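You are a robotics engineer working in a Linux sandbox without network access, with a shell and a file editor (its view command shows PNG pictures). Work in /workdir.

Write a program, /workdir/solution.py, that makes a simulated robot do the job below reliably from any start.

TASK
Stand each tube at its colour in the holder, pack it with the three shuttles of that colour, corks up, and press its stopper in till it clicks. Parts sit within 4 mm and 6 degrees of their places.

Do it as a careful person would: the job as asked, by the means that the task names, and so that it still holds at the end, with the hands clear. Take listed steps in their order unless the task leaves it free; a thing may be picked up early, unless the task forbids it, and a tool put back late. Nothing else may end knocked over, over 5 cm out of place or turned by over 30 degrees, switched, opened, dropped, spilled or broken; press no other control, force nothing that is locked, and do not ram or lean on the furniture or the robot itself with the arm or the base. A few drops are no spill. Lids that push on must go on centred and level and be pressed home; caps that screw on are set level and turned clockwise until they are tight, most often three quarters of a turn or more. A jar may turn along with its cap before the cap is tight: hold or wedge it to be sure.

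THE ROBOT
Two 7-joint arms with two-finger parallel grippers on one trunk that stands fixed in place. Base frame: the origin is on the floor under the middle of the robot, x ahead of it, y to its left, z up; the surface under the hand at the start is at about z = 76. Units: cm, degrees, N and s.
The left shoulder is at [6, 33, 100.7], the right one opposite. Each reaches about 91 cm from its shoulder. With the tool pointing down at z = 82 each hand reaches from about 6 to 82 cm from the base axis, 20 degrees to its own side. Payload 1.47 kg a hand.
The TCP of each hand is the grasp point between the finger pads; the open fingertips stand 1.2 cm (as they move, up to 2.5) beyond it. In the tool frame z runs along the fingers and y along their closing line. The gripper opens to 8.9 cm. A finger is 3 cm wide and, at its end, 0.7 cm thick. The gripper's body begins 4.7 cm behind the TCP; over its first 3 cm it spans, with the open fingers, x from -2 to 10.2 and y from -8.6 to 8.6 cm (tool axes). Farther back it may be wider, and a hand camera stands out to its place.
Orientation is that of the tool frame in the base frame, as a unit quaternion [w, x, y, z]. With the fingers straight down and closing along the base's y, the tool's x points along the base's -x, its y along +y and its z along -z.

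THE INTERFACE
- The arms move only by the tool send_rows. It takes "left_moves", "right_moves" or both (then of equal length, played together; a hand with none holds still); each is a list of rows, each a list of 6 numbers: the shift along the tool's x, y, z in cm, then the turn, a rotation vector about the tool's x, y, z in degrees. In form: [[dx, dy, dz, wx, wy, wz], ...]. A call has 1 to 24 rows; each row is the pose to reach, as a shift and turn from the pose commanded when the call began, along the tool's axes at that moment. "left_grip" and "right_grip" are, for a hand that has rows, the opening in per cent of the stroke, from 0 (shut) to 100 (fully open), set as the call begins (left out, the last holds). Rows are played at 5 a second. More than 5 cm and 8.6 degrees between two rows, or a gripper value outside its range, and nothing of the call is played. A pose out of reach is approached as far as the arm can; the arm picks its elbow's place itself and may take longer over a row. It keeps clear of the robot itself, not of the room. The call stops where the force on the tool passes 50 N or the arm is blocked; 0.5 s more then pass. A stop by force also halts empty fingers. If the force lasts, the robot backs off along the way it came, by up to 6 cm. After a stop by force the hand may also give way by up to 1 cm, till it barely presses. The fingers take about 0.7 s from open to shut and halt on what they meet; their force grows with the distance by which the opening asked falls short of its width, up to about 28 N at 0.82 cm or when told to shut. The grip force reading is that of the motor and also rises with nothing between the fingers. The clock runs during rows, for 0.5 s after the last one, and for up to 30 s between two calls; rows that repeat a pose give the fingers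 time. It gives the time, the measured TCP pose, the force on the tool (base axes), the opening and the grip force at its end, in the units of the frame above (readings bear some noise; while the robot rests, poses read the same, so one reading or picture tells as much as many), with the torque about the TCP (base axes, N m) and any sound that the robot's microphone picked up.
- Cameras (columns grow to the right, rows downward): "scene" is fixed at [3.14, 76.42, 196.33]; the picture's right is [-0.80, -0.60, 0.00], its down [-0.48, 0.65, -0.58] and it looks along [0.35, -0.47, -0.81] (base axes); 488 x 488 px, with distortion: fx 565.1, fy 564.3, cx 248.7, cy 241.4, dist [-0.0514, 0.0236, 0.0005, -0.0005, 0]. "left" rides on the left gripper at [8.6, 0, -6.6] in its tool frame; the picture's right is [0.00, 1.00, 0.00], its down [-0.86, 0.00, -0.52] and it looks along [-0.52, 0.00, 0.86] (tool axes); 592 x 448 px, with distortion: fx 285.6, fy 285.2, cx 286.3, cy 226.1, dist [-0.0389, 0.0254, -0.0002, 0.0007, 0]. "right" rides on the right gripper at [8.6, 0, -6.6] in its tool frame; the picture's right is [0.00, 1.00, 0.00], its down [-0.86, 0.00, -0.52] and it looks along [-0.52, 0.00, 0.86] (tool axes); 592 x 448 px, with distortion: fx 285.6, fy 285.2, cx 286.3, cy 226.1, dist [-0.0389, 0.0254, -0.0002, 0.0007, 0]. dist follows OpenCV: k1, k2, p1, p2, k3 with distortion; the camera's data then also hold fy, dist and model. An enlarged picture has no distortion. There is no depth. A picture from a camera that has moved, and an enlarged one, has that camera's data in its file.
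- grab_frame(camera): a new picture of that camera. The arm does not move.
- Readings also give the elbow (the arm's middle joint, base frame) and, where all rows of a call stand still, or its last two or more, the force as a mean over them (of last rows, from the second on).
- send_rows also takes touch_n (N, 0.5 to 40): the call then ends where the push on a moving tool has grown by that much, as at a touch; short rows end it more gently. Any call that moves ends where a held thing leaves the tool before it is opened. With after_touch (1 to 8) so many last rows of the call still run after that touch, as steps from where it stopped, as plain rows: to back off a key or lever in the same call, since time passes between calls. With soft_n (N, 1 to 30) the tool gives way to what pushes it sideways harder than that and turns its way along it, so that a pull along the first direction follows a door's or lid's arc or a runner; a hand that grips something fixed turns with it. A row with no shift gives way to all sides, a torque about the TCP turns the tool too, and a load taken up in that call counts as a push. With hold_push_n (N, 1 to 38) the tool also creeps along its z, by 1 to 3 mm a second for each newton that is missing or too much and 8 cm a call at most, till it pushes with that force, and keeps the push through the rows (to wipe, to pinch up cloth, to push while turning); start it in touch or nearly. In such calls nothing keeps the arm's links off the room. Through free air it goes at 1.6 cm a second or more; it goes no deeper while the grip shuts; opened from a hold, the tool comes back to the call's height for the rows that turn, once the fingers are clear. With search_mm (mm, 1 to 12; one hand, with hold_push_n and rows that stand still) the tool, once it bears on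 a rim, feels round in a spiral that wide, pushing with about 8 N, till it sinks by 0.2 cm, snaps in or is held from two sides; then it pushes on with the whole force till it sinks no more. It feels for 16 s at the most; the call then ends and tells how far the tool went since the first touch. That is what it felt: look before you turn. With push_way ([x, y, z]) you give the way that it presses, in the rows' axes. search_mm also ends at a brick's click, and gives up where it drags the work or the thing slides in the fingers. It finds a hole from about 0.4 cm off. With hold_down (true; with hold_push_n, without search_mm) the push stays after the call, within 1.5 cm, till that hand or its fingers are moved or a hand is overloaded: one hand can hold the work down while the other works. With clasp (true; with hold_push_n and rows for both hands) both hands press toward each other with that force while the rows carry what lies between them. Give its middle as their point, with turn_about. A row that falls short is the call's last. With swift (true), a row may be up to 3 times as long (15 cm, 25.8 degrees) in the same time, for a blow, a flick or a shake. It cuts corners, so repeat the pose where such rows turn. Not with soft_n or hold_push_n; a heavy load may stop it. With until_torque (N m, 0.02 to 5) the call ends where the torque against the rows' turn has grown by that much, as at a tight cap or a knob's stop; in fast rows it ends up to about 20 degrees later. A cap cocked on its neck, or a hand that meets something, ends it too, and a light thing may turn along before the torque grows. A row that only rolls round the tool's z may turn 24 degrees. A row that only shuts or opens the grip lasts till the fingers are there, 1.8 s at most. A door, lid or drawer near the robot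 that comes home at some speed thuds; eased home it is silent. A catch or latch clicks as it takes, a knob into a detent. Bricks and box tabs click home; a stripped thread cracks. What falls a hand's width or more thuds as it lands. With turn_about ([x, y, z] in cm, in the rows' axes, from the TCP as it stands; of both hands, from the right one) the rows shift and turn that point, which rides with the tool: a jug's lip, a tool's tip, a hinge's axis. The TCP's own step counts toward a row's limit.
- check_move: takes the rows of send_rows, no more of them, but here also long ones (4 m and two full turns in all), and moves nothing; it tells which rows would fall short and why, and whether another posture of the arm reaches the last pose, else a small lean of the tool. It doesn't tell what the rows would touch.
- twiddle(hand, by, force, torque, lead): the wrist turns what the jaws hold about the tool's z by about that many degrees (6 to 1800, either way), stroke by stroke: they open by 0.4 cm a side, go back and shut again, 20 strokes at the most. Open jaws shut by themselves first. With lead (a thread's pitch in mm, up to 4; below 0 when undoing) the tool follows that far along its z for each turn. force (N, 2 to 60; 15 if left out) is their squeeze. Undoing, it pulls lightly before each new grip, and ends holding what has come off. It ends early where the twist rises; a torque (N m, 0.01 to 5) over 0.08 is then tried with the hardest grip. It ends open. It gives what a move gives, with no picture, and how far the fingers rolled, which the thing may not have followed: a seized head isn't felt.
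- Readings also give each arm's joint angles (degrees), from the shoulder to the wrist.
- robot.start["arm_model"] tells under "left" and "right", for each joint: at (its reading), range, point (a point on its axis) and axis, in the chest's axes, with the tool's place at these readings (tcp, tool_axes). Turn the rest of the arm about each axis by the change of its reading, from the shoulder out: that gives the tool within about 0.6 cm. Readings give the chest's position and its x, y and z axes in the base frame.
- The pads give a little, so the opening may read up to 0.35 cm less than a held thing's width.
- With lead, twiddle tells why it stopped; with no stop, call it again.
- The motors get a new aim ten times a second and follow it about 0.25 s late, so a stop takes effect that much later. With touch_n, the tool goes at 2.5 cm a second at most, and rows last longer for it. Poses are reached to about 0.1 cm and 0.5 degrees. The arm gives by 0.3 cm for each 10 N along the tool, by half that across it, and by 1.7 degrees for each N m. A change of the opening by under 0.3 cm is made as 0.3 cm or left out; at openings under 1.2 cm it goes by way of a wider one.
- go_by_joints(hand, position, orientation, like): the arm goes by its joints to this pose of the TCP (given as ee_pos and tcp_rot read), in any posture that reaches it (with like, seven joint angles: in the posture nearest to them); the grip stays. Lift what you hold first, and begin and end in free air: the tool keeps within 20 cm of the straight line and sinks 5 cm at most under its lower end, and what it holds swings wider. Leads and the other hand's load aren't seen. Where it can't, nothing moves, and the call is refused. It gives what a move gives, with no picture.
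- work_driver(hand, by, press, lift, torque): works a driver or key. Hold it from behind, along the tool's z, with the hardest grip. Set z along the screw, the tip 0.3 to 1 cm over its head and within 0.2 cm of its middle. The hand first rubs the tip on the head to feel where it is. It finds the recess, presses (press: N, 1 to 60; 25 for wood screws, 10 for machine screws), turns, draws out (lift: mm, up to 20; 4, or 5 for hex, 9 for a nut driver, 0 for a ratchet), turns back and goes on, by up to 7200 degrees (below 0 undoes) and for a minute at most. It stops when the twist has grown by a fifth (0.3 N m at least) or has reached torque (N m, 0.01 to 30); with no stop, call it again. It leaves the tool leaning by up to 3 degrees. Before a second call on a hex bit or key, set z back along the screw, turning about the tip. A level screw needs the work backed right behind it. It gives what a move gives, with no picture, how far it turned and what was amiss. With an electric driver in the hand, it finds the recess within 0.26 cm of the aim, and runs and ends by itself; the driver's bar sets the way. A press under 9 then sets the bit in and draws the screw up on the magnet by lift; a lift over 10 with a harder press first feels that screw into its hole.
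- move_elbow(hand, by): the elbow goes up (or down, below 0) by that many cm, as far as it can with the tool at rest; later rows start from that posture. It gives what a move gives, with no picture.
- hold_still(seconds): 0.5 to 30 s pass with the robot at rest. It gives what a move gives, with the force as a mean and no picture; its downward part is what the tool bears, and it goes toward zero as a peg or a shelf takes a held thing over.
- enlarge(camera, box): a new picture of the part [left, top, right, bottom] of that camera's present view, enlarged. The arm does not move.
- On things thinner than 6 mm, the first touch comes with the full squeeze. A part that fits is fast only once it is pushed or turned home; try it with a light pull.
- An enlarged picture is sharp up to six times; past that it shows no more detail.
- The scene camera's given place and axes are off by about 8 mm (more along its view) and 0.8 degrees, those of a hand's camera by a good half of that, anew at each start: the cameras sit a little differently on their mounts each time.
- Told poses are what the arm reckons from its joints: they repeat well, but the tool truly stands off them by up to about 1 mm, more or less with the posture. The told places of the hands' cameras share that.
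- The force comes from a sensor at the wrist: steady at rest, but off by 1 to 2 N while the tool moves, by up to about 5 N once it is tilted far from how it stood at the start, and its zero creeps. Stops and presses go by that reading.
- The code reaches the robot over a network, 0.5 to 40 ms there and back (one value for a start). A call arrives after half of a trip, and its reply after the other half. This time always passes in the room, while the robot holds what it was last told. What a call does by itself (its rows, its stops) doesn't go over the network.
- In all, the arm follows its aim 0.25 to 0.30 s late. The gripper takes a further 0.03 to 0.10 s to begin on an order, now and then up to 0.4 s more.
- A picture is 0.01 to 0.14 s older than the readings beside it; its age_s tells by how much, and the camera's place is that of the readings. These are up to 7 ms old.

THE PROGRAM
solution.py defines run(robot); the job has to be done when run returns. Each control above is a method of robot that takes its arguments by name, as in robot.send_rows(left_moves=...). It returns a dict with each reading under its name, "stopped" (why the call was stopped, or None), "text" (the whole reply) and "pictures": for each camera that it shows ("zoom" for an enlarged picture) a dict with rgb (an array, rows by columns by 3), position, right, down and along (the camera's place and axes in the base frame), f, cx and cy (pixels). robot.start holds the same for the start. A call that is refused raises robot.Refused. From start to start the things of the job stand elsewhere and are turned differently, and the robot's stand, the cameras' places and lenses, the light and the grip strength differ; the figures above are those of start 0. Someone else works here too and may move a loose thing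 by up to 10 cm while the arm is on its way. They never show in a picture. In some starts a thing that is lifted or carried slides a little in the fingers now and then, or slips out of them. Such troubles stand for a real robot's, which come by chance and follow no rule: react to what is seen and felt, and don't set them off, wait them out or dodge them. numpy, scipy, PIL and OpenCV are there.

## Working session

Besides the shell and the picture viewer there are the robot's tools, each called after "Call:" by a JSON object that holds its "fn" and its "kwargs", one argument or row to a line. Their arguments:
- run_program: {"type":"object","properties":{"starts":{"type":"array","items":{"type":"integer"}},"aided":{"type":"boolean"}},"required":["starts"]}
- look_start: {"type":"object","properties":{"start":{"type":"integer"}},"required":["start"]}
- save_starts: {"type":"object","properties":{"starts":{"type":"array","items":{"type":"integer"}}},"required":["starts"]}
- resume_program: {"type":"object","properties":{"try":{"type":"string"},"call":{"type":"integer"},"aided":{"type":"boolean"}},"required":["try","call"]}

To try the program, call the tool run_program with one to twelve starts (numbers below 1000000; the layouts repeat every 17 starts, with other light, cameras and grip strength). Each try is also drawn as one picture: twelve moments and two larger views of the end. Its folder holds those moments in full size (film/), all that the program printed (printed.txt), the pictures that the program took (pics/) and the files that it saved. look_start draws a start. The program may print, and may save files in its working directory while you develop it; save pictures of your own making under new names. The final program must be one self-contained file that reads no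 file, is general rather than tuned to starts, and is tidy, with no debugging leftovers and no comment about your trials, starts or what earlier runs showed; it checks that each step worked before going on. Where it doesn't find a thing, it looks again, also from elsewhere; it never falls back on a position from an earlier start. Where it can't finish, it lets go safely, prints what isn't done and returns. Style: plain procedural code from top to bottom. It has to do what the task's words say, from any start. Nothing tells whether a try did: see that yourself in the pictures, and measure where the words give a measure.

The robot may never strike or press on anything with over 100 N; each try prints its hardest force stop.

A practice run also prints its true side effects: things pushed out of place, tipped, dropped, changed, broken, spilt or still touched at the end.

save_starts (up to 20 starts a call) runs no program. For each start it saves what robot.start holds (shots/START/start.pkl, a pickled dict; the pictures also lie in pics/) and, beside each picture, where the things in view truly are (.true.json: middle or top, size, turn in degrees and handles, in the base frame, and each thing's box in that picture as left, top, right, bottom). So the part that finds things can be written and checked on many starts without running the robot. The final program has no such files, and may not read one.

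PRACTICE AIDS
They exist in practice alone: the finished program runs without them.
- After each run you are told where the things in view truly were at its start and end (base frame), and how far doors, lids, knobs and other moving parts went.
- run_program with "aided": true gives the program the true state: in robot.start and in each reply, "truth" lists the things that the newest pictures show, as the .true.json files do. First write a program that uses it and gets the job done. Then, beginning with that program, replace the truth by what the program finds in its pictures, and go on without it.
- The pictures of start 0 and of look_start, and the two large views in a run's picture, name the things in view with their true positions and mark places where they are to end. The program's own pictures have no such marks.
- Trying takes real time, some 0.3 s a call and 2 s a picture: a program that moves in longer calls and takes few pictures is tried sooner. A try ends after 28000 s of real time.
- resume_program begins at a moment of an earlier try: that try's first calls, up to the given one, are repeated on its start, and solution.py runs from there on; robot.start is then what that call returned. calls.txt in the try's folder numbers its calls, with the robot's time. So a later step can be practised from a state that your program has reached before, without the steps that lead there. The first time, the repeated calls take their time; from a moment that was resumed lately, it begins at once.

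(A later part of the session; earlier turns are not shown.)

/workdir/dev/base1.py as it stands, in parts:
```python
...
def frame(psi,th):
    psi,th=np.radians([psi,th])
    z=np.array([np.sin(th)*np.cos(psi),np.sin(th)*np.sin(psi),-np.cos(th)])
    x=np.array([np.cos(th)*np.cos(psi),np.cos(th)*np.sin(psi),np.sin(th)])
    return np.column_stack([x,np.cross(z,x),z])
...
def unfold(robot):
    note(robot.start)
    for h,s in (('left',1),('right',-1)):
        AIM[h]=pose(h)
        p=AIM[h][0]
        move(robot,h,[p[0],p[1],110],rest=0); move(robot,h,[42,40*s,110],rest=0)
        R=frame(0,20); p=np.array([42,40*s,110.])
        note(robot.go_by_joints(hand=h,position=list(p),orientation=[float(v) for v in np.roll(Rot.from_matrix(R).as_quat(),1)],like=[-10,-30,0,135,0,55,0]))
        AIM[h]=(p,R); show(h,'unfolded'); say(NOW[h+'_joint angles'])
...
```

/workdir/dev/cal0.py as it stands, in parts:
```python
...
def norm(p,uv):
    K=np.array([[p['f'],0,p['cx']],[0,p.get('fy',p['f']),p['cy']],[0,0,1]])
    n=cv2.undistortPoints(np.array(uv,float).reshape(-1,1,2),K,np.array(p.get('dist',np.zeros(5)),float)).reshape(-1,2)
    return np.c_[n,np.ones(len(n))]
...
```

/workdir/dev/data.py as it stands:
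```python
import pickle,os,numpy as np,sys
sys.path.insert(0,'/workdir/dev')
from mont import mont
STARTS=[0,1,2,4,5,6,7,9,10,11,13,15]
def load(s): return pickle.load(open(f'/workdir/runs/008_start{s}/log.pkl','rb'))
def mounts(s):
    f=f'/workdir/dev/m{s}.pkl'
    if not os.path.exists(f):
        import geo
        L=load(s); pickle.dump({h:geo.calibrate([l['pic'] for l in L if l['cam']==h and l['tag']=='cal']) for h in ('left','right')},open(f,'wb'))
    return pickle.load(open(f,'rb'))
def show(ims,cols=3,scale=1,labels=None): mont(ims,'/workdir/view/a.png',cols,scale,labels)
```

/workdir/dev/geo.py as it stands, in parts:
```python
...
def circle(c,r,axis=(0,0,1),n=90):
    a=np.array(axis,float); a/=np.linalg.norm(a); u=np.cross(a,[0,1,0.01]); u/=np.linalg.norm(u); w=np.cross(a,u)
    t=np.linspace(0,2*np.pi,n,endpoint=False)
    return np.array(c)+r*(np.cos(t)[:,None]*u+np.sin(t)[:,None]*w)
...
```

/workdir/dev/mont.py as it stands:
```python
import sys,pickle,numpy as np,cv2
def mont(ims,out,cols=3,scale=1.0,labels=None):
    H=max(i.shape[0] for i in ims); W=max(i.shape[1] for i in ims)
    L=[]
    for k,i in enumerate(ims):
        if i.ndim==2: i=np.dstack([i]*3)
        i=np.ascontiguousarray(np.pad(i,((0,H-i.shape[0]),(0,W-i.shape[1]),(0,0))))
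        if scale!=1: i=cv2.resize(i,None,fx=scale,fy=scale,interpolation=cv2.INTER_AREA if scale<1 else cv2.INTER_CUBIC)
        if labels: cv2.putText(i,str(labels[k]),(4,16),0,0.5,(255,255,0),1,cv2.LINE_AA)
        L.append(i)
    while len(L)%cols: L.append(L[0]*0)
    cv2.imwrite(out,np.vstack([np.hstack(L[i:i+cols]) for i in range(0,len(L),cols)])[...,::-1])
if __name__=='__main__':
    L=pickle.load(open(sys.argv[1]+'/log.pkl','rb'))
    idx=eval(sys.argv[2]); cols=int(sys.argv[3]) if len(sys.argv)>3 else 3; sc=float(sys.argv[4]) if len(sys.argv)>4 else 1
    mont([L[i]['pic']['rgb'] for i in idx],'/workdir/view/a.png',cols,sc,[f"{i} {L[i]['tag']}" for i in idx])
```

View /workdir/view/a.png

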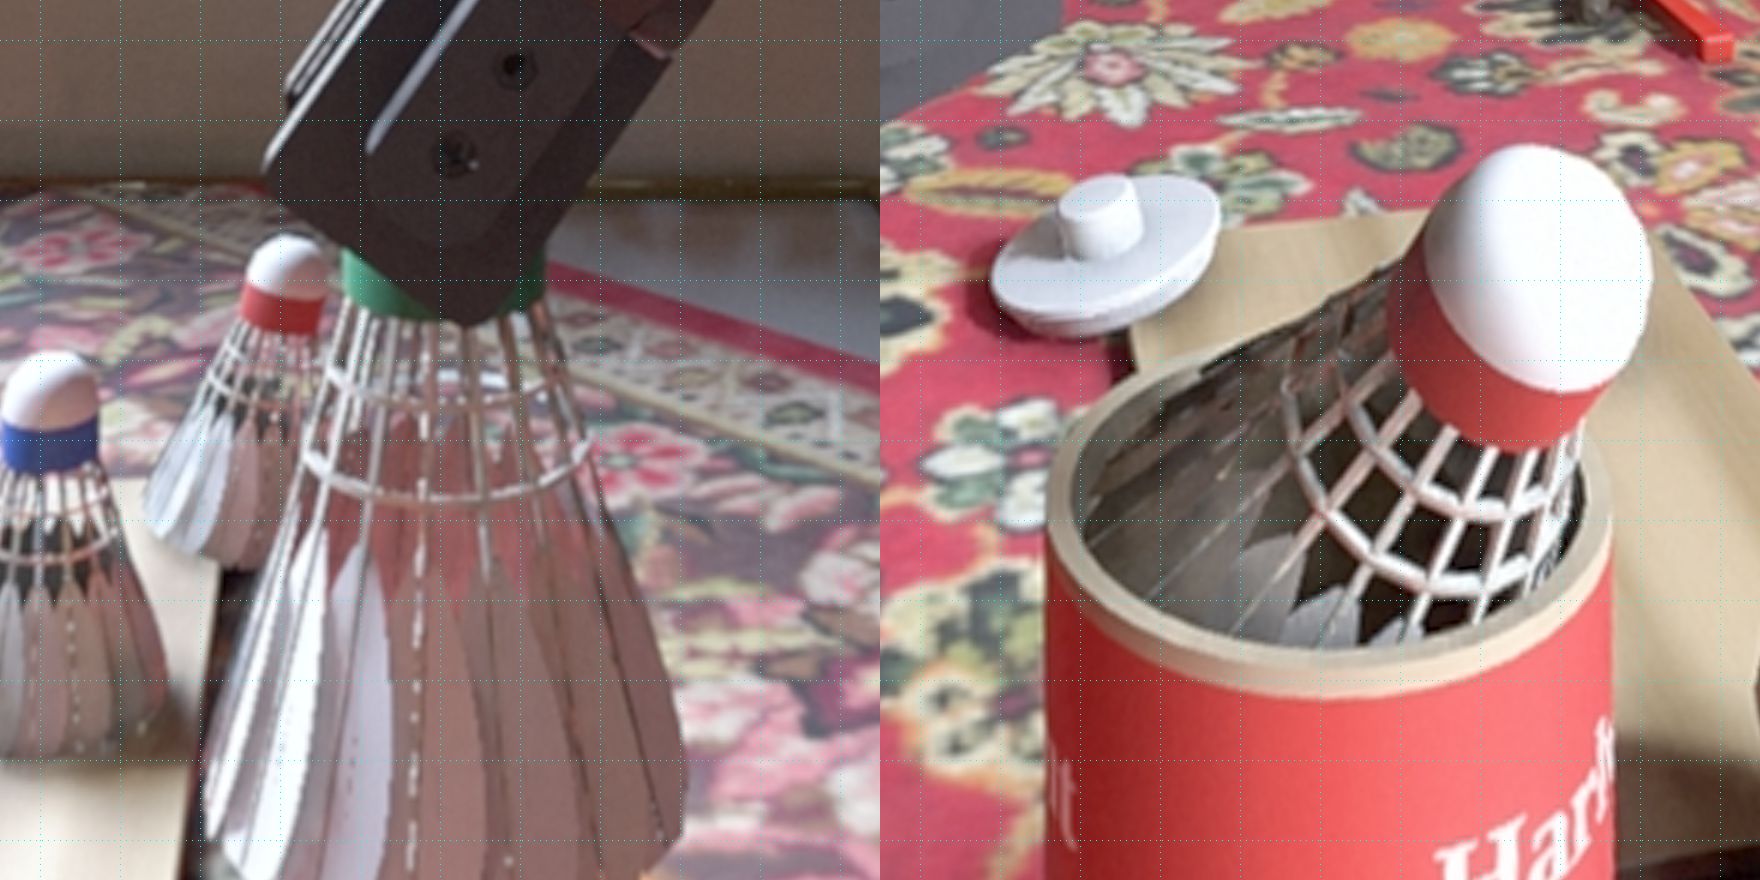

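```bash
mkdir -p /workdir/src; cd /workdir/src; cat > a_head.py <<'E'
import cv2
import numpy as np
from scipy.ndimage import maximum_filter
from scipy.optimize import least_squares
from scipy.spatial.transform import Rotation

UP = np.array([0.0, 0.0, 1.0])
TABLE, BOARD, HOLDER_TOP = 76.0, 76.8, 79.6
COLOURS = ("red", "green", "blue")

# Each part is a solid of revolution. Heights run along its axis from its origin: the middle of the
# tube's mouth, of the cork's dome, of the stopper's top face, of the socket's mouth. An outline is
# made of rings (height, radius, weight), walls (two heights and radii) and a dome (radius).
SHAPES = {
    "tube": dict(
        profile=[(-15.2, 3.5), (0, 3.5)],
        rings=[(0, 3.5, 1.0), (0, 3.2, 1.0), (-15.2, 3.5, 0.5)],
        walls=[(-15.0, 3.5, -0.5, 3.5)], dome=0),
    "shuttle": dict(
        profile=[(-7.3, 3.0), (-1.0, 1.2), (-0.95, 1.28), (0, 1.28), (0.5, 1.18), (0.9, 0.91), (1.28, 0)],
        rings=[(-7.3, 3.0, 1.0), (0, 1.28, 0.6), (-0.95, 1.28, 0.3)],
        walls=[(-6.6, 2.9, -3.0, 1.85), (-0.9, 1.28, 0, 1.28)], dome=1.28),
    "stopper": dict(
        profile=[(-0.3, 3.5), (0, 3.5), (0.01, 1.2), (1.4, 1.2)],
        rings=[(0, 3.5, 1.0), (1.35, 1.17, 0.7), (0.02, 1.2, 0.3)],
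        walls=[(0.2, 1.2, 1.2, 1.2)], dome=0),
    "socket": dict(profile=[(-1, 0), (0, 0)], rings=[(0, 3.7, 1.0)], walls=[], dome=0),
}
E
cat > b_vision.py <<'E'


# ---------------------------------------------------------------- cameras

def unit(v):
    return v / np.maximum(np.linalg.norm(v, axis=-1, keepdims=True), 1e-9)


def camera(picture, mount):
    """The camera that took a picture, with the mount's error (shift, turn) taken out."""
    u, _, vt = np.linalg.svd(np.column_stack([picture["right"], picture["down"], picture["along"]]))
    axes = u @ vt
    return dict(
        at=np.array(picture["position"]) + axes @ mount[:3],
        axes=axes @ Rotation.from_rotvec(mount[3:]).as_matrix(),
        focal=np.array([picture["f"], picture.get("fy", picture["f"])], float),
        middle=np.array([picture["cx"], picture["cy"]], float),
        dist=np.array(picture.get("dist", np.zeros(5)), float),
        rgb=picture["rgb"])


def project(view, points):
    q = (points - view["at"]) @ view["axes"]
    depth = np.maximum(q[..., 2], 1e-3)
    x, y = np.clip(q[..., 0] / depth, -3, 3), np.clip(q[..., 1] / depth, -3, 3)
    k1, k2, p1, p2, k3 = view["dist"]
    r = x * x + y * y
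    near = np.minimum(r, 2.5)
    gain = 1 + near * (k1 + near * (k2 + near * k3))
    u = x * gain + 2 * p1 * x * y + p2 * (r + 2 * x * x)
    v = y * gain + 2 * p2 * x * y + p1 * (r + 2 * y * y)
    return np.stack([u, v], -1) * view["focal"] + view["middle"]


def sample(image, pixels):
    """The image's values at these pixels; zero outside it."""
    flat = pixels.reshape(-1, 2).astype(np.float32)
    padded = np.pad(flat, ((0, -len(flat) % 256), (0, 0))).reshape(-1, 256, 2)
    values = cv2.remap(image, padded, None, cv2.INTER_LINEAR)
    return values.reshape(padded.shape[0] * 256, -1)[:len(flat)].reshape(pixels.shape[:-1] + image.shape[2:])


def edge_field(rgb, blur):
    """Per pixel: the edge's energy along twice its direction (two values), and in all."""
    smooth = cv2.GaussianBlur(rgb.astype(np.float32), (0, 0), blur)
    gx = cv2.Scharr(smooth, cv2.CV_32F, 1, 0, scale=1 / 32)
    gy = cv2.Scharr(smooth, cv2.CV_32F, 0, 1, scale=1 / 32)
    xx, yy, xy = (gx * gx).sum(2), (gy * gy).sum(2), (gx * gy).sum(2)
    floor = (0.035 * cv2.GaussianBlur(smooth.mean(2), (0, 0), 4) + 1.2) ** 2 / blur ** 2
    return np.dstack([xx - yy, 2 * xy, xx + yy]) / floor[..., None]


def finger_reach(opening):
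    return 1.2 + np.sqrt(5.5 ** 2 - (opening / 2 - 0.9) ** 2) - 4.2


def finger_boxes(opening):
    """The fingers and their links as boxes (low corner, high corner) in the tool frame."""
    tip, face = finger_reach(opening), opening / 2
    boxes = [((-1.5, face, tip - 3.8), (1.5, face + 0.7, tip)),
             ((-0.8, face, tip - 5.0), (0.8, face + 1.4, tip - 1.2)),
             ((-1.5, face, tip - 6.0), (1.5, face + 2.2, tip - 3.8)),
             ((-1.0, 0.5, -6.0), (1.0, face + 4.6, tip - 5.0))]
    return boxes + [((a[0], -b[1], a[2]), (b[0], -a[1], b[2])) for a, b in boxes]


def box_points(low, high, pitch):
    steps = [np.linspace(a, b, int(np.ceil((b - a) / pitch)) + 1) for a, b in zip(low, high)]
    return np.stack(np.meshgrid(*steps), -1).reshape(-1, 3)


def make_view(picture, mount, tcp, frame, opening):
    """A camera with its edge field and the part of its picture that the fingers leave free."""
    view = camera(picture, mount)
    free = np.ones(view["rgb"].shape[:2], np.uint8)
    for low, high in finger_boxes(opening) + [((-2, -5, -8), (3, 5, -4.5))]:
        corners = project(view, tcp + box_points(low, high, 1.5) @ frame.T)
        cv2.fillConvexPoly(free, cv2.convexHull(np.round(corners).astype(np.int32)), 0)
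    margin = 2 * int(view["focal"][0] / 110) + 1
    view["free"] = cv2.erode(free, np.ones((margin, margin)), borderValue=0).astype(np.float32)
    view["edges"] = edge_field(view["rgb"], 1.0)
    view["slant"] = view["edges"][..., :2] / (view["edges"][..., 2:] + 1)
    return view


def calibrate(pictures):
    """The mount's error that makes the table's pattern agree between these pictures, or None."""
    sift, spots = cv2.SIFT_create(1500, contrastThreshold=0.02), []
    for picture in pictures:
        view = camera(picture, np.zeros(6))
        keys, marks = sift.detectAndCompute(cv2.cvtColor(view["rgb"], cv2.COLOR_RGB2GRAY), None)
        if len(keys) < 20:
            continue
        (fx, fy), (cx, cy) = view["focal"], view["middle"]
        pixels = np.array([key.pt for key in keys]).reshape(-1, 1, 2) - 0.25
        flat = cv2.undistortPoints(pixels, np.array([[fx, 0, cx], [0, fy, cy], [0, 0, 1]]), view["dist"])
        spots.append((picture, np.c_[flat[:, 0], np.ones(len(keys))], marks))

    def on_table(picture, rays, mount):
        view = camera(picture, mount)
        rays = rays @ view["axes"].T
        return view["at"][:2] + rays[:, :2] * (TABLE - view["at"][2]) / rays[:, 2:]

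    pairs = []
    for i, (first, rays_a, marks_a) in enumerate(spots):
        for second, rays_b, marks_b in spots[:i]:
            matches = cv2.BFMatcher().knnMatch(marks_a, marks_b, k=2)
            matches = [m for m, rival in matches if m.distance < 0.75 * rival.distance]
            a, b = rays_a[[m.queryIdx for m in matches]], rays_b[[m.trainIdx for m in matches]]
            gap = on_table(first, a, np.zeros(6)) - on_table(second, b, np.zeros(6))
            close = np.linalg.norm(gap, axis=1) < 2.5
            if close.sum() >= 20:
                flat = cv2.findHomography(a[close, :2], b[close, :2], cv2.RANSAC, 0.0035)[1][:, 0] > 0
                pairs.append((first, a[close][flat], second, b[close][flat]))
    if len(pairs) < 4:
        return None

    def gaps(mount):
        parts = [on_table(p, a, mount) - on_table(q, b, mount) for p, a, q, b in pairs]
        return np.concatenate(parts).ravel() * 38 / (38 - mount[2])

    return least_squares(gaps, np.zeros(6), loss="soft_l1", f_scale=0.05).x


# ---------------------------------------------------------------- outlines

def outline(kind, view, places, axes, density=1.0):
    """For each pose: points on the part's outline, their tangents and weights (zero where hidden)."""
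    shape = SHAPES[kind]
    rise = ((view["at"] - places) * axes).sum(1, keepdims=True)
    out = view["at"] - places - rise * axes + 1e-4
    off = np.linalg.norm(out, axis=1, keepdims=True)
    local = np.stack([out / off, np.cross(axes, out / off), axes], 1)
    pieces = []

    def add(point, tangent, weight):
        columns = np.broadcast_arrays(*point, *tangent, weight, off)
        pieces.append(np.stack(columns[:7], -1))

    for height, radius, weight in shape["rings"]:
        t = np.linspace(0, 2 * np.pi, int(density * (20 + 8 * radius)), endpoint=False)
        add((radius * np.cos(t), radius * np.sin(t), height), (-np.sin(t), np.cos(t), 0), weight)
    for h1, r1, h2, r2 in shape["walls"]:
        slope = (r2 - r1) / (h2 - h1)
        cos = (r1 + slope * (rise - h1)) / off
        height = np.linspace(h1, h2, int(density * min(2 + 2 * (h2 - h1), 14)))
        radius = r1 + slope * (height - h1)
        for side in (-1, 1):
            sin = side * np.sqrt(np.maximum(1 - cos ** 2, 0))
            add((radius * cos, radius * sin, height), (slope * cos, slope * sin, 1),
                np.clip(2 - 2 * abs(cos), 0, 1))
    if shape["dome"]:
        far = np.hypot(off, rise)
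        lift, wide = shape["dome"] ** 2 / far, shape["dome"] * np.sqrt(1 - (shape["dome"] / far) ** 2)
        vx, vz = off / far, rise / far
        t = np.linspace(0, 2 * np.pi, int(density * 40), endpoint=False)
        height = lift * vz + wide * vx * np.cos(t)
        add((lift * vx - wide * vz * np.cos(t), wide * np.sin(t), height),
            (vz * np.sin(t), np.cos(t), -vx * np.sin(t)), 1.0 * (height > -0.05))
    points, tangents, weights = np.split(np.concatenate(pieces, 1), [3, 6], -1)
    sight = unit(np.stack([off, 0 * off, rise], -1) - points)
    path = points[:, :, None] + sight[:, :, None] * np.array([0.15, 0.4, 1, 2, 4, 6, 7, 8, 12])[:, None]
    solid = np.interp(path[..., 2], *np.transpose(shape["profile"]), left=0, right=0)
    hidden = (np.hypot(path[..., 0], path[..., 1]) < solid - 0.02).any(2)
    return places[:, None] + points @ local, tangents @ local, weights[..., 0] * ~hidden


def across(view, points, tangents):
    """Pixels of outline points and twice the direction across the outline there, as (cos, sin)."""
    pixels = project(view, points)
    tx, ty = np.moveaxis(unit(project(view, points + 0.02 * tangents) - pixels), -1, 0)
    return pixels, np.stack([ty * ty - tx * tx, -2 * tx * ty], -1)


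def agreement(kind, views, places, axes, density=1.0):
    """For each pose: how well the pictures' edges follow the outline, from about 0 (chance) to 1."""
    places, axes = np.broadcast_arrays(np.atleast_2d(places), np.atleast_2d(axes))
    total, seen = 0, 0
    for view in views:
        points, tangents, weights = outline(kind, view, places, axes, density)
        pixels, normal = across(view, points, tangents)
        weights = weights * sample(view["free"], pixels)
        total = total + (weights * (sample(view["slant"], pixels) * normal).sum(-1)).sum(1)
        seen = seen + weights.sum(1)
    return total / (seen + 8 * density)


def refine(kind, views, place, axis, spread, reach=0.3, frame=np.eye(3)):
    """Fits a pose to the edges near its outline. Spread: how far it may be off along and about
    the frame's axes (three in cm, three in degrees)."""
    place, axis = np.array(place, float), np.array(axis, float)
    stiff = np.kron(np.eye(2), frame.T) / (np.array(spread) * np.repeat([1, np.pi / 180], 3))[:, None]
    moved, steps = np.zeros(6), np.linspace(-1, 1, 25)
    for width in np.geomspace(reach, 0.08, 6):
        rows, gaps, trust = [], [], []
        for view in views:
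            points, tangents, weights = (v[0] for v in outline(kind, view, place[None], axis[None], 2))
            sight = points - view["at"]
            pixel = np.linalg.norm(sight, axis=1) / view["focal"][0]
            normal = unit(np.cross(sight, tangents))
            span = np.maximum(1.5 * width, 2.5 * pixel)
            pixels = project(view, points[:, None] + (span[:, None] * steps)[..., None] * normal[:, None])
            energy = (sample(view["edges"], pixels)[..., :2] * across(view, points, tangents)[1][:, None]).sum(-1)
            before, here, after = energy[:, :-4], energy[:, 2:-2], energy[:, 4:]
            peak = (here >= energy[:, 1:-3]) & (here >= energy[:, 3:-1]) & (here > 0.1)
            merit = peak * np.sqrt(abs(here) / (abs(here) + 6)) * np.exp(-2 * steps[2:-2] ** 2)
            best = np.arange(len(points)), merit.argmax(1)
            bend = np.maximum(2 * here[best] - before[best] - after[best], 1e-6)
            gaps.append(span * (steps[2:-2][best[1]] + np.clip((after[best] - before[best]) / bend, -1, 1) / 12))
            rows.append(np.c_[normal, np.cross(points - place, normal)])
            strong = peak[best] * abs(here[best]) / (abs(here[best]) + 1)
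            trust.append(weights * strong * sample(view["free"], pixels[:, 12]) / (0.1 ** 2 + (2 * pixel) ** 2))
        rows, gaps, trust = map(np.concatenate, (rows, gaps, trust))
        step = np.zeros(6)
        for _ in range(4):
            weight = trust / (1 + ((gaps - rows @ step) / (0.5 * width)) ** 2) ** 2
            step = np.linalg.solve((rows.T * weight) @ rows + stiff.T @ stiff,
                                   (rows.T * weight) @ gaps - stiff.T @ stiff @ moved)
        moved += step
        place, axis = place + step[:3], Rotation.from_rotvec(step[3:]).apply(axis)
    return place, axis


def ring_map(views, middle, half, radii, pitch=0.125):
    """Over a level square: how well the edges follow rings of these radii round each spot."""
    x, y = (m + np.arange(-h, h + pitch / 2, pitch) for m, h in zip(middle, np.broadcast_to(half, 2) + radii[0]))
    spots = np.stack(np.broadcast_arrays(x[None], y[:, None], middle[2]), -1)
    n = int(radii[0] / pitch) + 3
    kx, ky = np.meshgrid(*[np.arange(-n, n + 1) * pitch] * 2)
    r = np.hypot(kx, ky) + 1e-6
    ring = sum(np.exp(-0.5 * ((r - radius) / 0.09) ** 2) for radius in radii)
    ring /= ring.sum()
    total, seen = 0, 0
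    for view in views:
        pixels = project(view, spots)
        free = sample(view["free"], pixels)
        if free.any():
            field = edge_field(sample(view["rgb"], pixels), 1.0)
            field = field[..., :2] * (free / (field[..., 2] + 1))[..., None]
            total = total + cv2.filter2D(field[..., 0], -1, ring * (kx * kx - ky * ky) / r ** 2)
            total = total + cv2.filter2D(field[..., 1], -1, ring * 2 * kx * ky / r ** 2)
            seen = seen + cv2.filter2D(free, -1, ring)
    score = np.zeros(spots.shape[:2]) + total / (seen + 0.5)
    edge = int(radii[0] / pitch)
    return spots[edge:-edge, edge:-edge], score[edge:-edge, edge:-edge]


def ring_peaks(views, middle, half, radii, count):
    spots, score = ring_map(views, middle, half, radii)
    peaks = (score == maximum_filter(score, 13)) & (score > 0.08)
    order = np.argsort(-score[peaks])[:count]
    return spots[peaks][order], score[peaks][order]
E
cd ../dev; cat > lib.py <<'E'
import sys,time
from data import *
for f in ('a_head','b_vision','c_find'):
    if os.path.exists(f'/workdir/src/{f}.py'): exec(compile(open(f'/workdir/src/{f}.py').read(),f+'.py','exec'))
np.set_printoptions(precision=2,suppress=True,linewidth=200)
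def tool(now,h):
    w,x,y,z=now[h+'_tcp_rot']; return np.array(now[h+'_ee_pos']),Rotation.from_quat([x,y,z,w]).as_matrix(),now[h+'_opening']
def V(l,X): return make_view(l['pic'],X[l['cam']],*tool(l['now'],l['cam']))
def overlay(v,items,s=1,mask=True):
    im=cv2.resize((255*(v['rgb']/255.)**0.8).astype(np.uint8),None,fx=s,fy=s,interpolation=cv2.INTER_CUBIC)
    if mask:
        e=cv2.resize(v['free'],None,fx=s,fy=s,interpolation=cv2.INTER_NEAREST); im[cv2.Canny((e*255).astype(np.uint8),50,100)>0]=(0,255,255)
    for it in items:
        kind,p,a=it[:3]
        P,T,W=outline(kind,v,np.array(p,float)[None],np.array(a,float)[None],1)
        for u,w in zip(project(v,P[0]),W[0]):
            if w>0: cv2.circle(im,tuple(np.round(((u+0.5)*s-0.5)*16).astype(int)),14,it[3] if len(it)>3 else (0,255,0),-1,cv2.LINE_AA,4)
    return im
def crop(im,v,p,r,s=1,size=300):
    u=(project(v,np.array(p,float))+0.5)*s-0.5; k=r*v['focal'][0]/max((np.array(p)-v['at'])@v['axes'][:,2],1)*s; z=size/2/k
    return cv2.warpAffine(im,np.array([[z,0,size/2-z*u[0]],[0,z,size/2-z*u[1]]]),(size,size),flags=cv2.INTER_AREA)
OFFS={'tube':7.6,'shuttle':3.05,'stopper':-0.1}
def kind_of(t):
    n=t['name']; return 'holder' if 'holder' in n else 'stopper' if 'stopper' in n else 'shuttle' if 'shuttle' in n and 'band' in n else 'tube' if 'short' in n else None
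def truths(now,kind):
    if kind=='socket':
        H=[t for t in now['truth'] if kind_of(t)=='holder'][0]; ax=np.array([np.cos(np.radians(H['yaw'])),np.sin(np.radians(H['yaw'])),0])
        return [dict(name=c,p=np.array([*H['centre'][:2],79.6])+k*9.5*ax,tilt=0,centre=np.array([*H['centre'][:2],79.6])+k*9.5*ax) for c,k in (('green',-1),('blue',0),('red',1))]
    return [dict(t,p=np.array(t['centre'])+UP*OFFS[kind]) for t in now['truth'] if kind_of(t)==kind]
def alltruth(L):
    T=[]
    for l in L:
        for t in l['now']['truth']:
            if not any(t['name']==u['name'] and np.allclose(t['centre'],u['centre'],atol=0.5) for u in T): T.append(t)
    return dict(truth=T)
E
cat > t4.py <<'E'
from lib import *
import collections
for s in STARTS:
    L=load(s); X=mounts(s); T=alltruth(L); t0=time.time()
    vl=[V(l,X) for l in L[:5]]; vr=[V(l,X) for l in L[11:16]]; out=[]
    for kind,vs,mid,half,rad in [('tube',vl,(60,33,92),(28,36),(3.5,3.2)),('stopper',vl,(58,33,77.8),(28,36),(3.5,)),('socket',vl+vr,(60,5,79.6),(28,32),(3.7,)),('shuttle',vr,(62,-22,84.1),(28,36),(1.3,))]:
        P,S=ring_peaks(vs,mid,np.array(half),rad,60)
        ranks=[]
        for t in truths(T,kind):
            d=np.linalg.norm((P-t['p'])[:,:2],axis=1); ranks.append(int(d.argmin()) if d.min()<1.3 else -1)
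        n=len(ranks); false=[S[i] for i in range(len(S)) if i not in ranks][0]
        out.append(f"{kind} {sorted(ranks)} {min(S[r] for r in ranks if r>=0):.2f}/{false:.2f}")
    print(s,*out,round(time.time()-t0,1))
E
python3 t4.py
```

```text
0 tube [0, 1, 2] 0.68/0.37 stopper [0, 1, 3] 0.58/0.62 socket [0, 1, 2] 0.78/0.29 shuttle [0, 1, 2, 3, 4, 5, 6, 7, 8] 0.50/0.42 2.8
1 tube [0, 1, 2] 0.65/0.27 stopper [0, 1, 2] 0.81/0.59 socket [0, 1, 2] 0.78/0.41 shuttle [0, 1, 2, 3, 4, 5, 6, 7, 8] 0.47/0.43 2.6
2 tube [0, 1, 2] 0.69/0.31 stopper [0, 1, 2] 0.63/0.50 socket [0, 1, 2] 0.80/0.39 shuttle [0, 1, 2, 3, 4, 5, 6, 8, 9] 0.39/0.43 2.7
4 tube [0, 1, 2] 0.68/0.34 stopper [0, 1, 2] 0.73/0.62 socket [0, 1, 2] 0.74/0.33 shuttle [0, 1, 2, 3, 4, 5, 6, 7, 8] 0.56/0.41 2.9
5 tube [0, 1, 2] 0.69/0.33 stopper [0, 1, 2] 0.69/0.57 socket [0, 1, 2] 0.79/0.36 shuttle [0, 1, 2, 3, 4, 5, 6, 7, 8] 0.49/0.42 2.6
6 tube [0, 1, 2] 0.70/0.37 stopper [0, 1, 2] 0.73/0.57 socket [0, 1, 2] 0.80/0.34 shuttle [0, 1, 2, 3, 4, 5, 6, 7, 8] 0.46/0.39 2.9
7 tube [0, 1, 2] 0.69/0.38 stopper [0, 1, 2] 0.80/0.54 socket [0, 1, 2] 0.84/0.40 shuttle [0, 1, 2, 3, 4, 5, 6, 7, 8] 0.42/0.41 2.8
9 tube [0, 1, 2] 0.63/0.35 stopper [0, 1, 2] 0.77/0.63 socket [0, 1, 2] 0.80/0.44 shuttle [0, 1, 2, 3, 4, 5, 6, 7, 10] 0.41/0.47 2.6
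10 tube [0, 1, 2] 0.67/0.33 stopper [0, 1, 2] 0.83/0.59 socket [0, 1, 2] 0.84/0.44 shuttle [0, 1, 2, 3, 4, 5, 6, 8, 9] 0.42/0.44 2.7
11 tube [0, 1, 2] 0.68/0.31 stopper [0, 1, 3] 0.62/0.62 socket [0, 1, 2] 0.81/0.32 shuttle [0, 1, 2, 3, 4, 5, 6, 7, 8] 0.51/0.44 2.6
13 tube [0, 1, 2] 0.63/0.26 stopper [0, 1, 2] 0.70/0.64 socket [0, 1, 2] 0.80/0.38 shuttle [0, 1, 2, 3, 4, 5, 7, 10, 11] 0.35/0.46 2.7
15 tube [0, 1, 2] 0.64/0.31 stopper [0, 1, 2] 0.77/0.58 socket [0, 1, 2] 0.81/0.45 shuttle [0, 1, 2, 3, 4, 5, 6, 7, 8] 0.55/0.43 2.7
```

```bash
cd /workdir/src; cat > c_find.py <<'E'


# ---------------------------------------------------------------- finding the parts

def square_to(axis):
    first = unit(np.cross(axis, [0.31, 0.95, 0.07]))
    return first, np.cross(axis, first)


def fan(axis, widest, step):
    """Directions up to so many degrees off an axis, about a step apart."""
    first, second = square_to(axis)
    found = [np.array([axis], float)]
    for tilt in np.radians(np.arange(step, widest + 0.1, step)):
        t = np.linspace(0, 2 * np.pi, max(int(360 * np.sin(tilt) / step), 1), endpoint=False)[:, None]
        found.append(np.cos(tilt) * axis + np.sin(tilt) * (np.cos(t) * first + np.sin(t) * second))
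    return np.concatenate(found)


def lean(axis, towards=UP):
    return np.degrees(np.arccos(np.clip(axis @ towards, -1, 1)))


def shares(views, place, axis, low, high):
    """Of a strip of a part's surface, given by its two edges (height, radius): the shares that
    look red, green, blue and pale."""
    first, second = square_to(axis)
    t = np.linspace(0, 2 * np.pi, 36, endpoint=False)[:, None]
    out = np.cos(t) * first + np.sin(t) * second
    strip = np.linspace(low, high, 5)
    points = place + strip[:, :1, None] * axis + strip[:, 1:, None] * out
    normals = unit((high[0] - low[0]) * out + (low[1] - high[1]) * axis)
    sums, seen = np.zeros(4), 1e-6
    for view in views:
        sight = view["at"] - points
        pixels = project(view, points)
        weight = np.maximum((unit(sight) * normals).sum(-1) - 0.15, 0) * sample(view["free"], pixels)
        weight = weight * view["focal"][0] / np.linalg.norm(sight, axis=-1)
        rgb = sample(view["rgb"], pixels).astype(float) + 3
        order = np.sort(rgb, -1)
        lead = np.where(rgb.argmax(-1) == 0, 0.42, 0.16)
        vivid = order[..., 2] - order[..., 1] > lead * order[..., 2]
        pale = (order[..., 0] > 0.68 * order[..., 2]) & (order[..., 2] > 35)
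        for i in range(3):
            sums[i] += (weight * (vivid & (rgb.argmax(-1) == i))).sum()
        sums[3] += (weight * (pale & ~vivid)).sum()
        seen += weight.sum()
    return sums / seen


def judge(kind, views, place, axis):
    """A part at this pose: its colour, and a score from its outline and its surface together."""
    if kind == "tube":
        tint = shares(views, place, axis, (-5, 3.5), (-1, 3.5))
        surface = 1 - shares(views, place, axis, (0, 3.42), (0, 3.28))[:3].sum()
    elif kind == "shuttle":
        tint = shares(views, place, axis, (-0.75, 1.28), (-0.25, 1.28))
        surface = shares(views, place, axis, (0.7, 1.07), (1.2, 0.4))[3]
    elif kind == "stopper":
        tint = np.zeros(4)
        surface = shares(views, place, axis, (0, 3.2), (0, 1.0))[3]
    else:
        tint = shares(views, place, axis, (-2.4, 2.5), (-2.4, 0.5))
        surface = 2 * tint[:3].max()
    colour = COLOURS[tint[:3].argmax()] if tint[:3].max() > 0.25 else None
    score = agreement(kind, views, place, axis)[0] * min(1.0, 0.3 + surface)
    return dict(kind=kind, place=place, axis=axis, colour=colour, score=score)


def fit_standing(kind, views, spot):
    """The best pose of a part that stands, or leans on a board's edge, near this spot."""
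    axis, spread = UP, (0.5, 0.5, 0.05, 0.2, 0.2, 1)
    if kind == "tube":
        spread = (0.5, 0.5, 0.4, 1, 1, 1)
    elif kind != "socket":
        axes = fan(UP, 16, 4)
        axis = axes[agreement(kind, views, spot, axes, 0.5).argmax()]
        spread = (0.5, 0.5, 0.4, 6, 6, 1)
    return judge(kind, views, *refine(kind, views, spot, axis, spread, 0.4))
E
cd ../dev; cat > t5.py <<'E'
from lib import *
R={k:[] for k in SHAPES}
for s in STARTS:
    L=load(s); X=mounts(s); T=alltruth(L); t0=time.time()
    vl=[V(l,X) for l in L[:5]]; vr=[V(l,X) for l in L[11:16]]; out=[]
    for kind,vs,mid,half,rad,n in [('tube',vl,(60,33,92),(28,36),(3.5,3.2),6),('stopper',vl,(58,33,77.8),(28,36),(3.5,),10),('socket',vl+vr,(60,5,79.6),(28,32),(3.7,),6),('shuttle',vr,(62,-22,84.1),(28,36),(1.3,),20)]:
        P,S=ring_peaks(vs,mid,np.array(half),rad,n)
        F=[fit_standing(kind,vs,p) for p in P]; P=np.array([f['place'] for f in F]); S=np.array([f['score'] for f in F])
        ranks=[];bad=[]; tr=truths(T,kind)
        for t in tr:
            d=np.linalg.norm((P-t['p'])[:,:2],axis=1); i=int(np.argmax(S*(d<1.3))); ranks.append(i); f=F[i]
            if kind!='stopper' and (f['colour'] or '-') not in t['name']: bad.append((t['name'],f['colour']))
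            c=f['place']-f['axis']*OFFS.get(kind,0); R[kind].append([*(c-t['centre']),lean(f['axis'])-t['tilt'],t['tilt'],f['score']])
        false=max([S[i] for i in range(len(S)) if min(np.linalg.norm((P[i]-t['p'])[:2]) for t in tr)>1.3])
        out.append(f"{kind} {min(S[r] for r in ranks):.2f}/{false:.2f} {bad or ''}")
    print(s,*out,round(time.time()-t0,1))
for k,r in R.items():
    r=np.array(r); print(k,'mean',r.mean(0),'std',r.std(0),'max',abs(r).max(0))
E
python3 t5.py
```

```text
0 tube 0.72/0.26  stopper 0.78/0.16  socket 0.81/0.19  shuttle 0.59/0.26  5.8
1 tube 0.71/0.16  stopper 0.74/0.24  socket 0.57/0.45 [('green', None)] shuttle 0.59/0.35  6.0
2 tube 0.73/0.26  stopper 0.59/0.23  socket 0.79/0.41  shuttle 0.56/0.40  5.7
4 tube 0.75/0.25  stopper 0.61/0.19  socket 0.82/0.30  shuttle 0.65/0.30  6.1
5 tube 0.73/0.22  stopper 0.56/0.21  socket 0.79/0.39  shuttle 0.53/0.27  5.5
6 tube 0.76/0.18  stopper 0.56/0.31  socket 0.84/0.36  shuttle 0.57/0.31  5.6
7 tube 0.74/0.22  stopper 0.75/0.15  socket 0.82/0.42  shuttle 0.56/0.37  4.0
9 tube 0.64/0.18  stopper 0.68/0.26  socket 0.80/0.44  shuttle 0.54/0.39  3.8
10 tube 0.73/0.14  stopper 0.75/0.18  socket 0.85/0.47  shuttle 0.62/0.39  5.9
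11 tube 0.75/0.23  stopper 0.64/0.17  socket 0.82/0.31  shuttle 0.61/0.33  5.7
13 tube 0.71/0.15  stopper 0.72/0.25  socket 0.83/0.40  shuttle 0.52/0.37  5.8
15 tube 0.66/0.17  stopper 0.71/0.15  socket 0.81/0.39  shuttle 0.62/0.35  5.9
tube mean [0.02 0.05 0.03 0.22 0.   0.76] std [0.07 0.07 0.03 0.09 0.   0.05] max [0.17 0.16 0.1  0.41 0.   0.85]
shuttle mean [0.05 0.01 0.03 0.29 1.73 0.66] std [0.08 0.07 0.05 0.28 4.05 0.07] max [ 0.2   0.2   0.15  1.61 14.    0.89]
stopper mean [ 0.05  0.01 -0.08  1.35  2.33  0.74] std [0.08 0.08 0.04 1.61 5.24 0.08] max [ 0.21  0.16  0.19  5.11 15.    0.87]
socket mean [ 0.05  0.02 -0.    0.    0.    0.84] std [0.06 0.09 0.   0.   0.   0.05] max [0.23 0.19 0.01 0.01 0.   0.91]
```

```bash
cd /workdir/dev; cat > t6.py <<'E'
from lib import *
import copy
D={k:[] for k in SHAPES}
for s in STARTS:
    L=load(s); X=mounts(s); T=alltruth(L)
    for i in (5,7,9,16,18,20):
        k=kind_of(L[i]['thing']); vs=[V(L[i],X),V(L[i+1],X)]
        t=L[i]['thing']; P,S=ring_peaks(vs,np.array(t['centre'])+UP*OFFS[k],1.5,{'tube':(3.5,3.2),'stopper':(3.5,),'shuttle':(1.3,)}[k],1)
        f=fit_standing(k,vs,P[0]); 
        if f['score']>0.45: D[k].append((vs,f,t))
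        else: print('low',s,i,f['score'])
    vs=[V(L[i],X) for i in (3,4)]
    for t in truths(T,'socket')[:2]: D['socket'].append((vs,fit_standing('socket',vs,t['p']),t))
def metric(k):
    m=[]
    for vs,f,t in D[k]:
        p,a=f['place'],f['axis']
        for v in vs:
            P,Tn,W=outline(k,v,p[None],a[None],2); px,n=across(v,P,Tn); W=W*sample(v['free'],px)
            e=(sample(v['edges'],px)[...,:2]*n).sum(-1); m.append(((W*np.log1p(np.maximum(e,0))).sum(),W.sum()))
    m=np.array(m).sum(0); return m[0]/m[1]
for k in SHAPES:
    S0=copy.deepcopy(SHAPES[k]); 
    for j,(h,r,w) in enumerate(S0['rings']):
        dh=np.array([-0.2,-0.1,0,0.1,0.2]); dr=np.arange(-0.15,0.151,0.025); M=np.zeros((5,len(dr)))
        for a,x in enumerate(dh):
            for b,y in enumerate(dr):
                SHAPES[k].update(rings=[(h+x,r+y,1)],walls=[],dome=0,profile=[(ph,pr-0.16) for ph,pr in S0['profile']]); M[a,b]=metric(k)
        a,b=np.unravel_index(M.argmax(),M.shape); print(k,'ring',h,r,'->',round(h+dh[a],2),round(r+dr[b],3),M[a],M[:,b])
    for (h1,r1,h2,r2) in S0['walls']:
        M=[]
        for y in dr: SHAPES[k].update(rings=[],walls=[(h1,r1+y,h2,r2+y)],dome=0); M.append(metric(k))
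        print(k,'wall',h1,r1,'dr',dr[np.argmax(M)].round(3),np.array(M))
    if S0['dome']:
        M=[]
        for y in dr: SHAPES[k].update(rings=[],walls=[],dome=S0['dome']+y); M.append(metric(k))
        print(k,'dome',dr[np.argmax(M)].round(3),np.array(M))
    SHAPES[k]=S0
    r=np.array([[*(f['place']-f['axis']*OFFS.get(k,0)-t['centre']),lean(f['axis'])-t['tilt'],f['score']] for vs,f,t in D[k]])
    print(k,'mean',r.mean(0),'std',r.std(0),'max',abs(r).max(0),'min score',r[:,-1].min().round(2))
ims=[]
for k,r in (('shuttle',5),('stopper',4.5)):
    for vs,f,t in D[k][0:18:3]:
        for v in vs: ims.append(crop(overlay(v,[(k,f['place'],f['axis'])],2),v,f['place']-(3*f['axis'] if k=='shuttle' else 0),r,2,290))
show(ims,6)
E
python3 t6.py
```

```text
low 1 18 0.43703809179004693
low 9 20 0.39800877537326024
tube ring 0 3.5 -> 0.0 3.5 [0.93 1.08 1.38 1.98 2.81 3.45 3.73 3.65 3.24 2.58 1.91 1.48 1.18] [3.03 3.5  3.73 3.65 3.31]
tube ring 0 3.2 -> -0.2 3.05 [ nan  nan  nan  nan  nan  nan  nan  nan  nan  nan  nan 0.02 0.79] [ nan 1.35 1.5  1.65 1.85]
tube ring -15.2 3.5 -> -15.4 3.55 [0.03 0.09 0.19 0.26 0.32 0.36 0.39 0.57 0.63 0.55 0.57 0.57 0.55] [0.63 0.61 0.57 0.54 0.5 ]
tube wall -15.0 3.5 dr 0.025 [0.01 0.01 0.08 0.52 1.2  1.48 1.14  nan  nan  nan  nan  nan  nan]
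tube mean [ 0.01  0.01 -0.    0.18  0.8 ] std [0.07 0.08 0.04 0.06 0.03] max [0.12 0.17 0.08 0.26 0.85] min score 0.75
shuttle ring -7.3 3.0 -> -7.2 3.025 [0.85 1.07 1.36 1.7  2.02 2.29 2.43 2.44 2.33 2.11 1.83 1.54 1.3 ] [2.32 2.39 2.44 2.44 2.4 ]
shuttle ring 0 1.28 -> 0.1 1.28 [0.98 1.21 1.57 2.1  2.66 3.03 3.12 2.88 2.46 2.   1.68 1.47 1.29] [2.78 2.98 3.1  3.12 3.05]
shuttle ring -0.95 1.28 -> -0.95 1.13 [1.94 1.94 1.91 1.86 1.78 1.71 1.62 1.52 1.42 1.41 1.41 1.39 1.35] [1.85 1.91 1.94 1.86 1.86]
shuttle wall -6.6 2.9 dr 0.05 [1.4  1.6  1.74 1.89 2.   2.13 2.21 2.24 2.26 2.23 2.16 2.04 1.88]
shuttle wall -0.9 1.28 dr -0.025 [0.88 1.09 1.42 1.88 2.31 2.52 2.4  2.01 1.46 1.06 0.88 0.77 0.79]
shuttle dome -0.025 [1.13 1.35 1.69 2.19 2.7  2.99 2.97 2.64 2.11 1.64 1.36 1.22 1.05]
shuttle mean [-0.03 -0.03  0.04  0.44  0.62] std [0.23 0.12 0.06 2.57 0.07] max [ 1.15  0.55  0.16 12.15  0.75] min score 0.46
stopper ring 0 3.5 -> 0.0 3.5 [2.27 2.87 3.49 4.01 4.38 4.6  4.67 4.59 4.36 3.98 3.44 2.79 2.19] [4.54 4.63 4.67 4.64 4.54]
stopper ring 1.35 1.17 -> 1.25 1.17 [1.54 1.73 1.98 2.28 2.56 2.73 2.77 2.7  2.53 2.27 1.94 1.6  1.25] [2.76 2.77 2.75 2.7  2.63]
stopper ring 0.02 1.2 -> -0.18 1.05 [nan nan nan nan nan nan nan nan nan nan nan nan nan] [ nan 2.22 2.22 2.22 2.22]
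stopper wall 0.2 1.2 dr -0.025 [1.94 2.23 2.65 3.03 3.29 3.39 3.33 3.13 2.76 2.24 1.59 1.03 0.67]
stopper mean [ 0.02 -0.01 -0.07  0.76  0.85] std [0.07 0.08 0.05 1.01 0.07] max [0.16 0.16 0.19 2.04 0.91] min score 0.57
socket ring 0 3.7 -> -0.2 3.6 [4.15 4.18 4.19 4.16 4.11 4.03 3.94 3.81 3.67 3.52 3.37 3.2  3.03] [4.19 4.18 4.15 4.09 4.02]
socket mean [ 0.02  0.02 -0.    0.    0.79] std [0.07 0.07 0.   0.   0.08] max [0.18 0.2  0.   0.   0.89] min score 0.46/workdir/dev/t6.py:21: RuntimeWarning: invalid value encountered in scalar divide
  m=np.array(m).sum(0); return m[0]/m[1]
```

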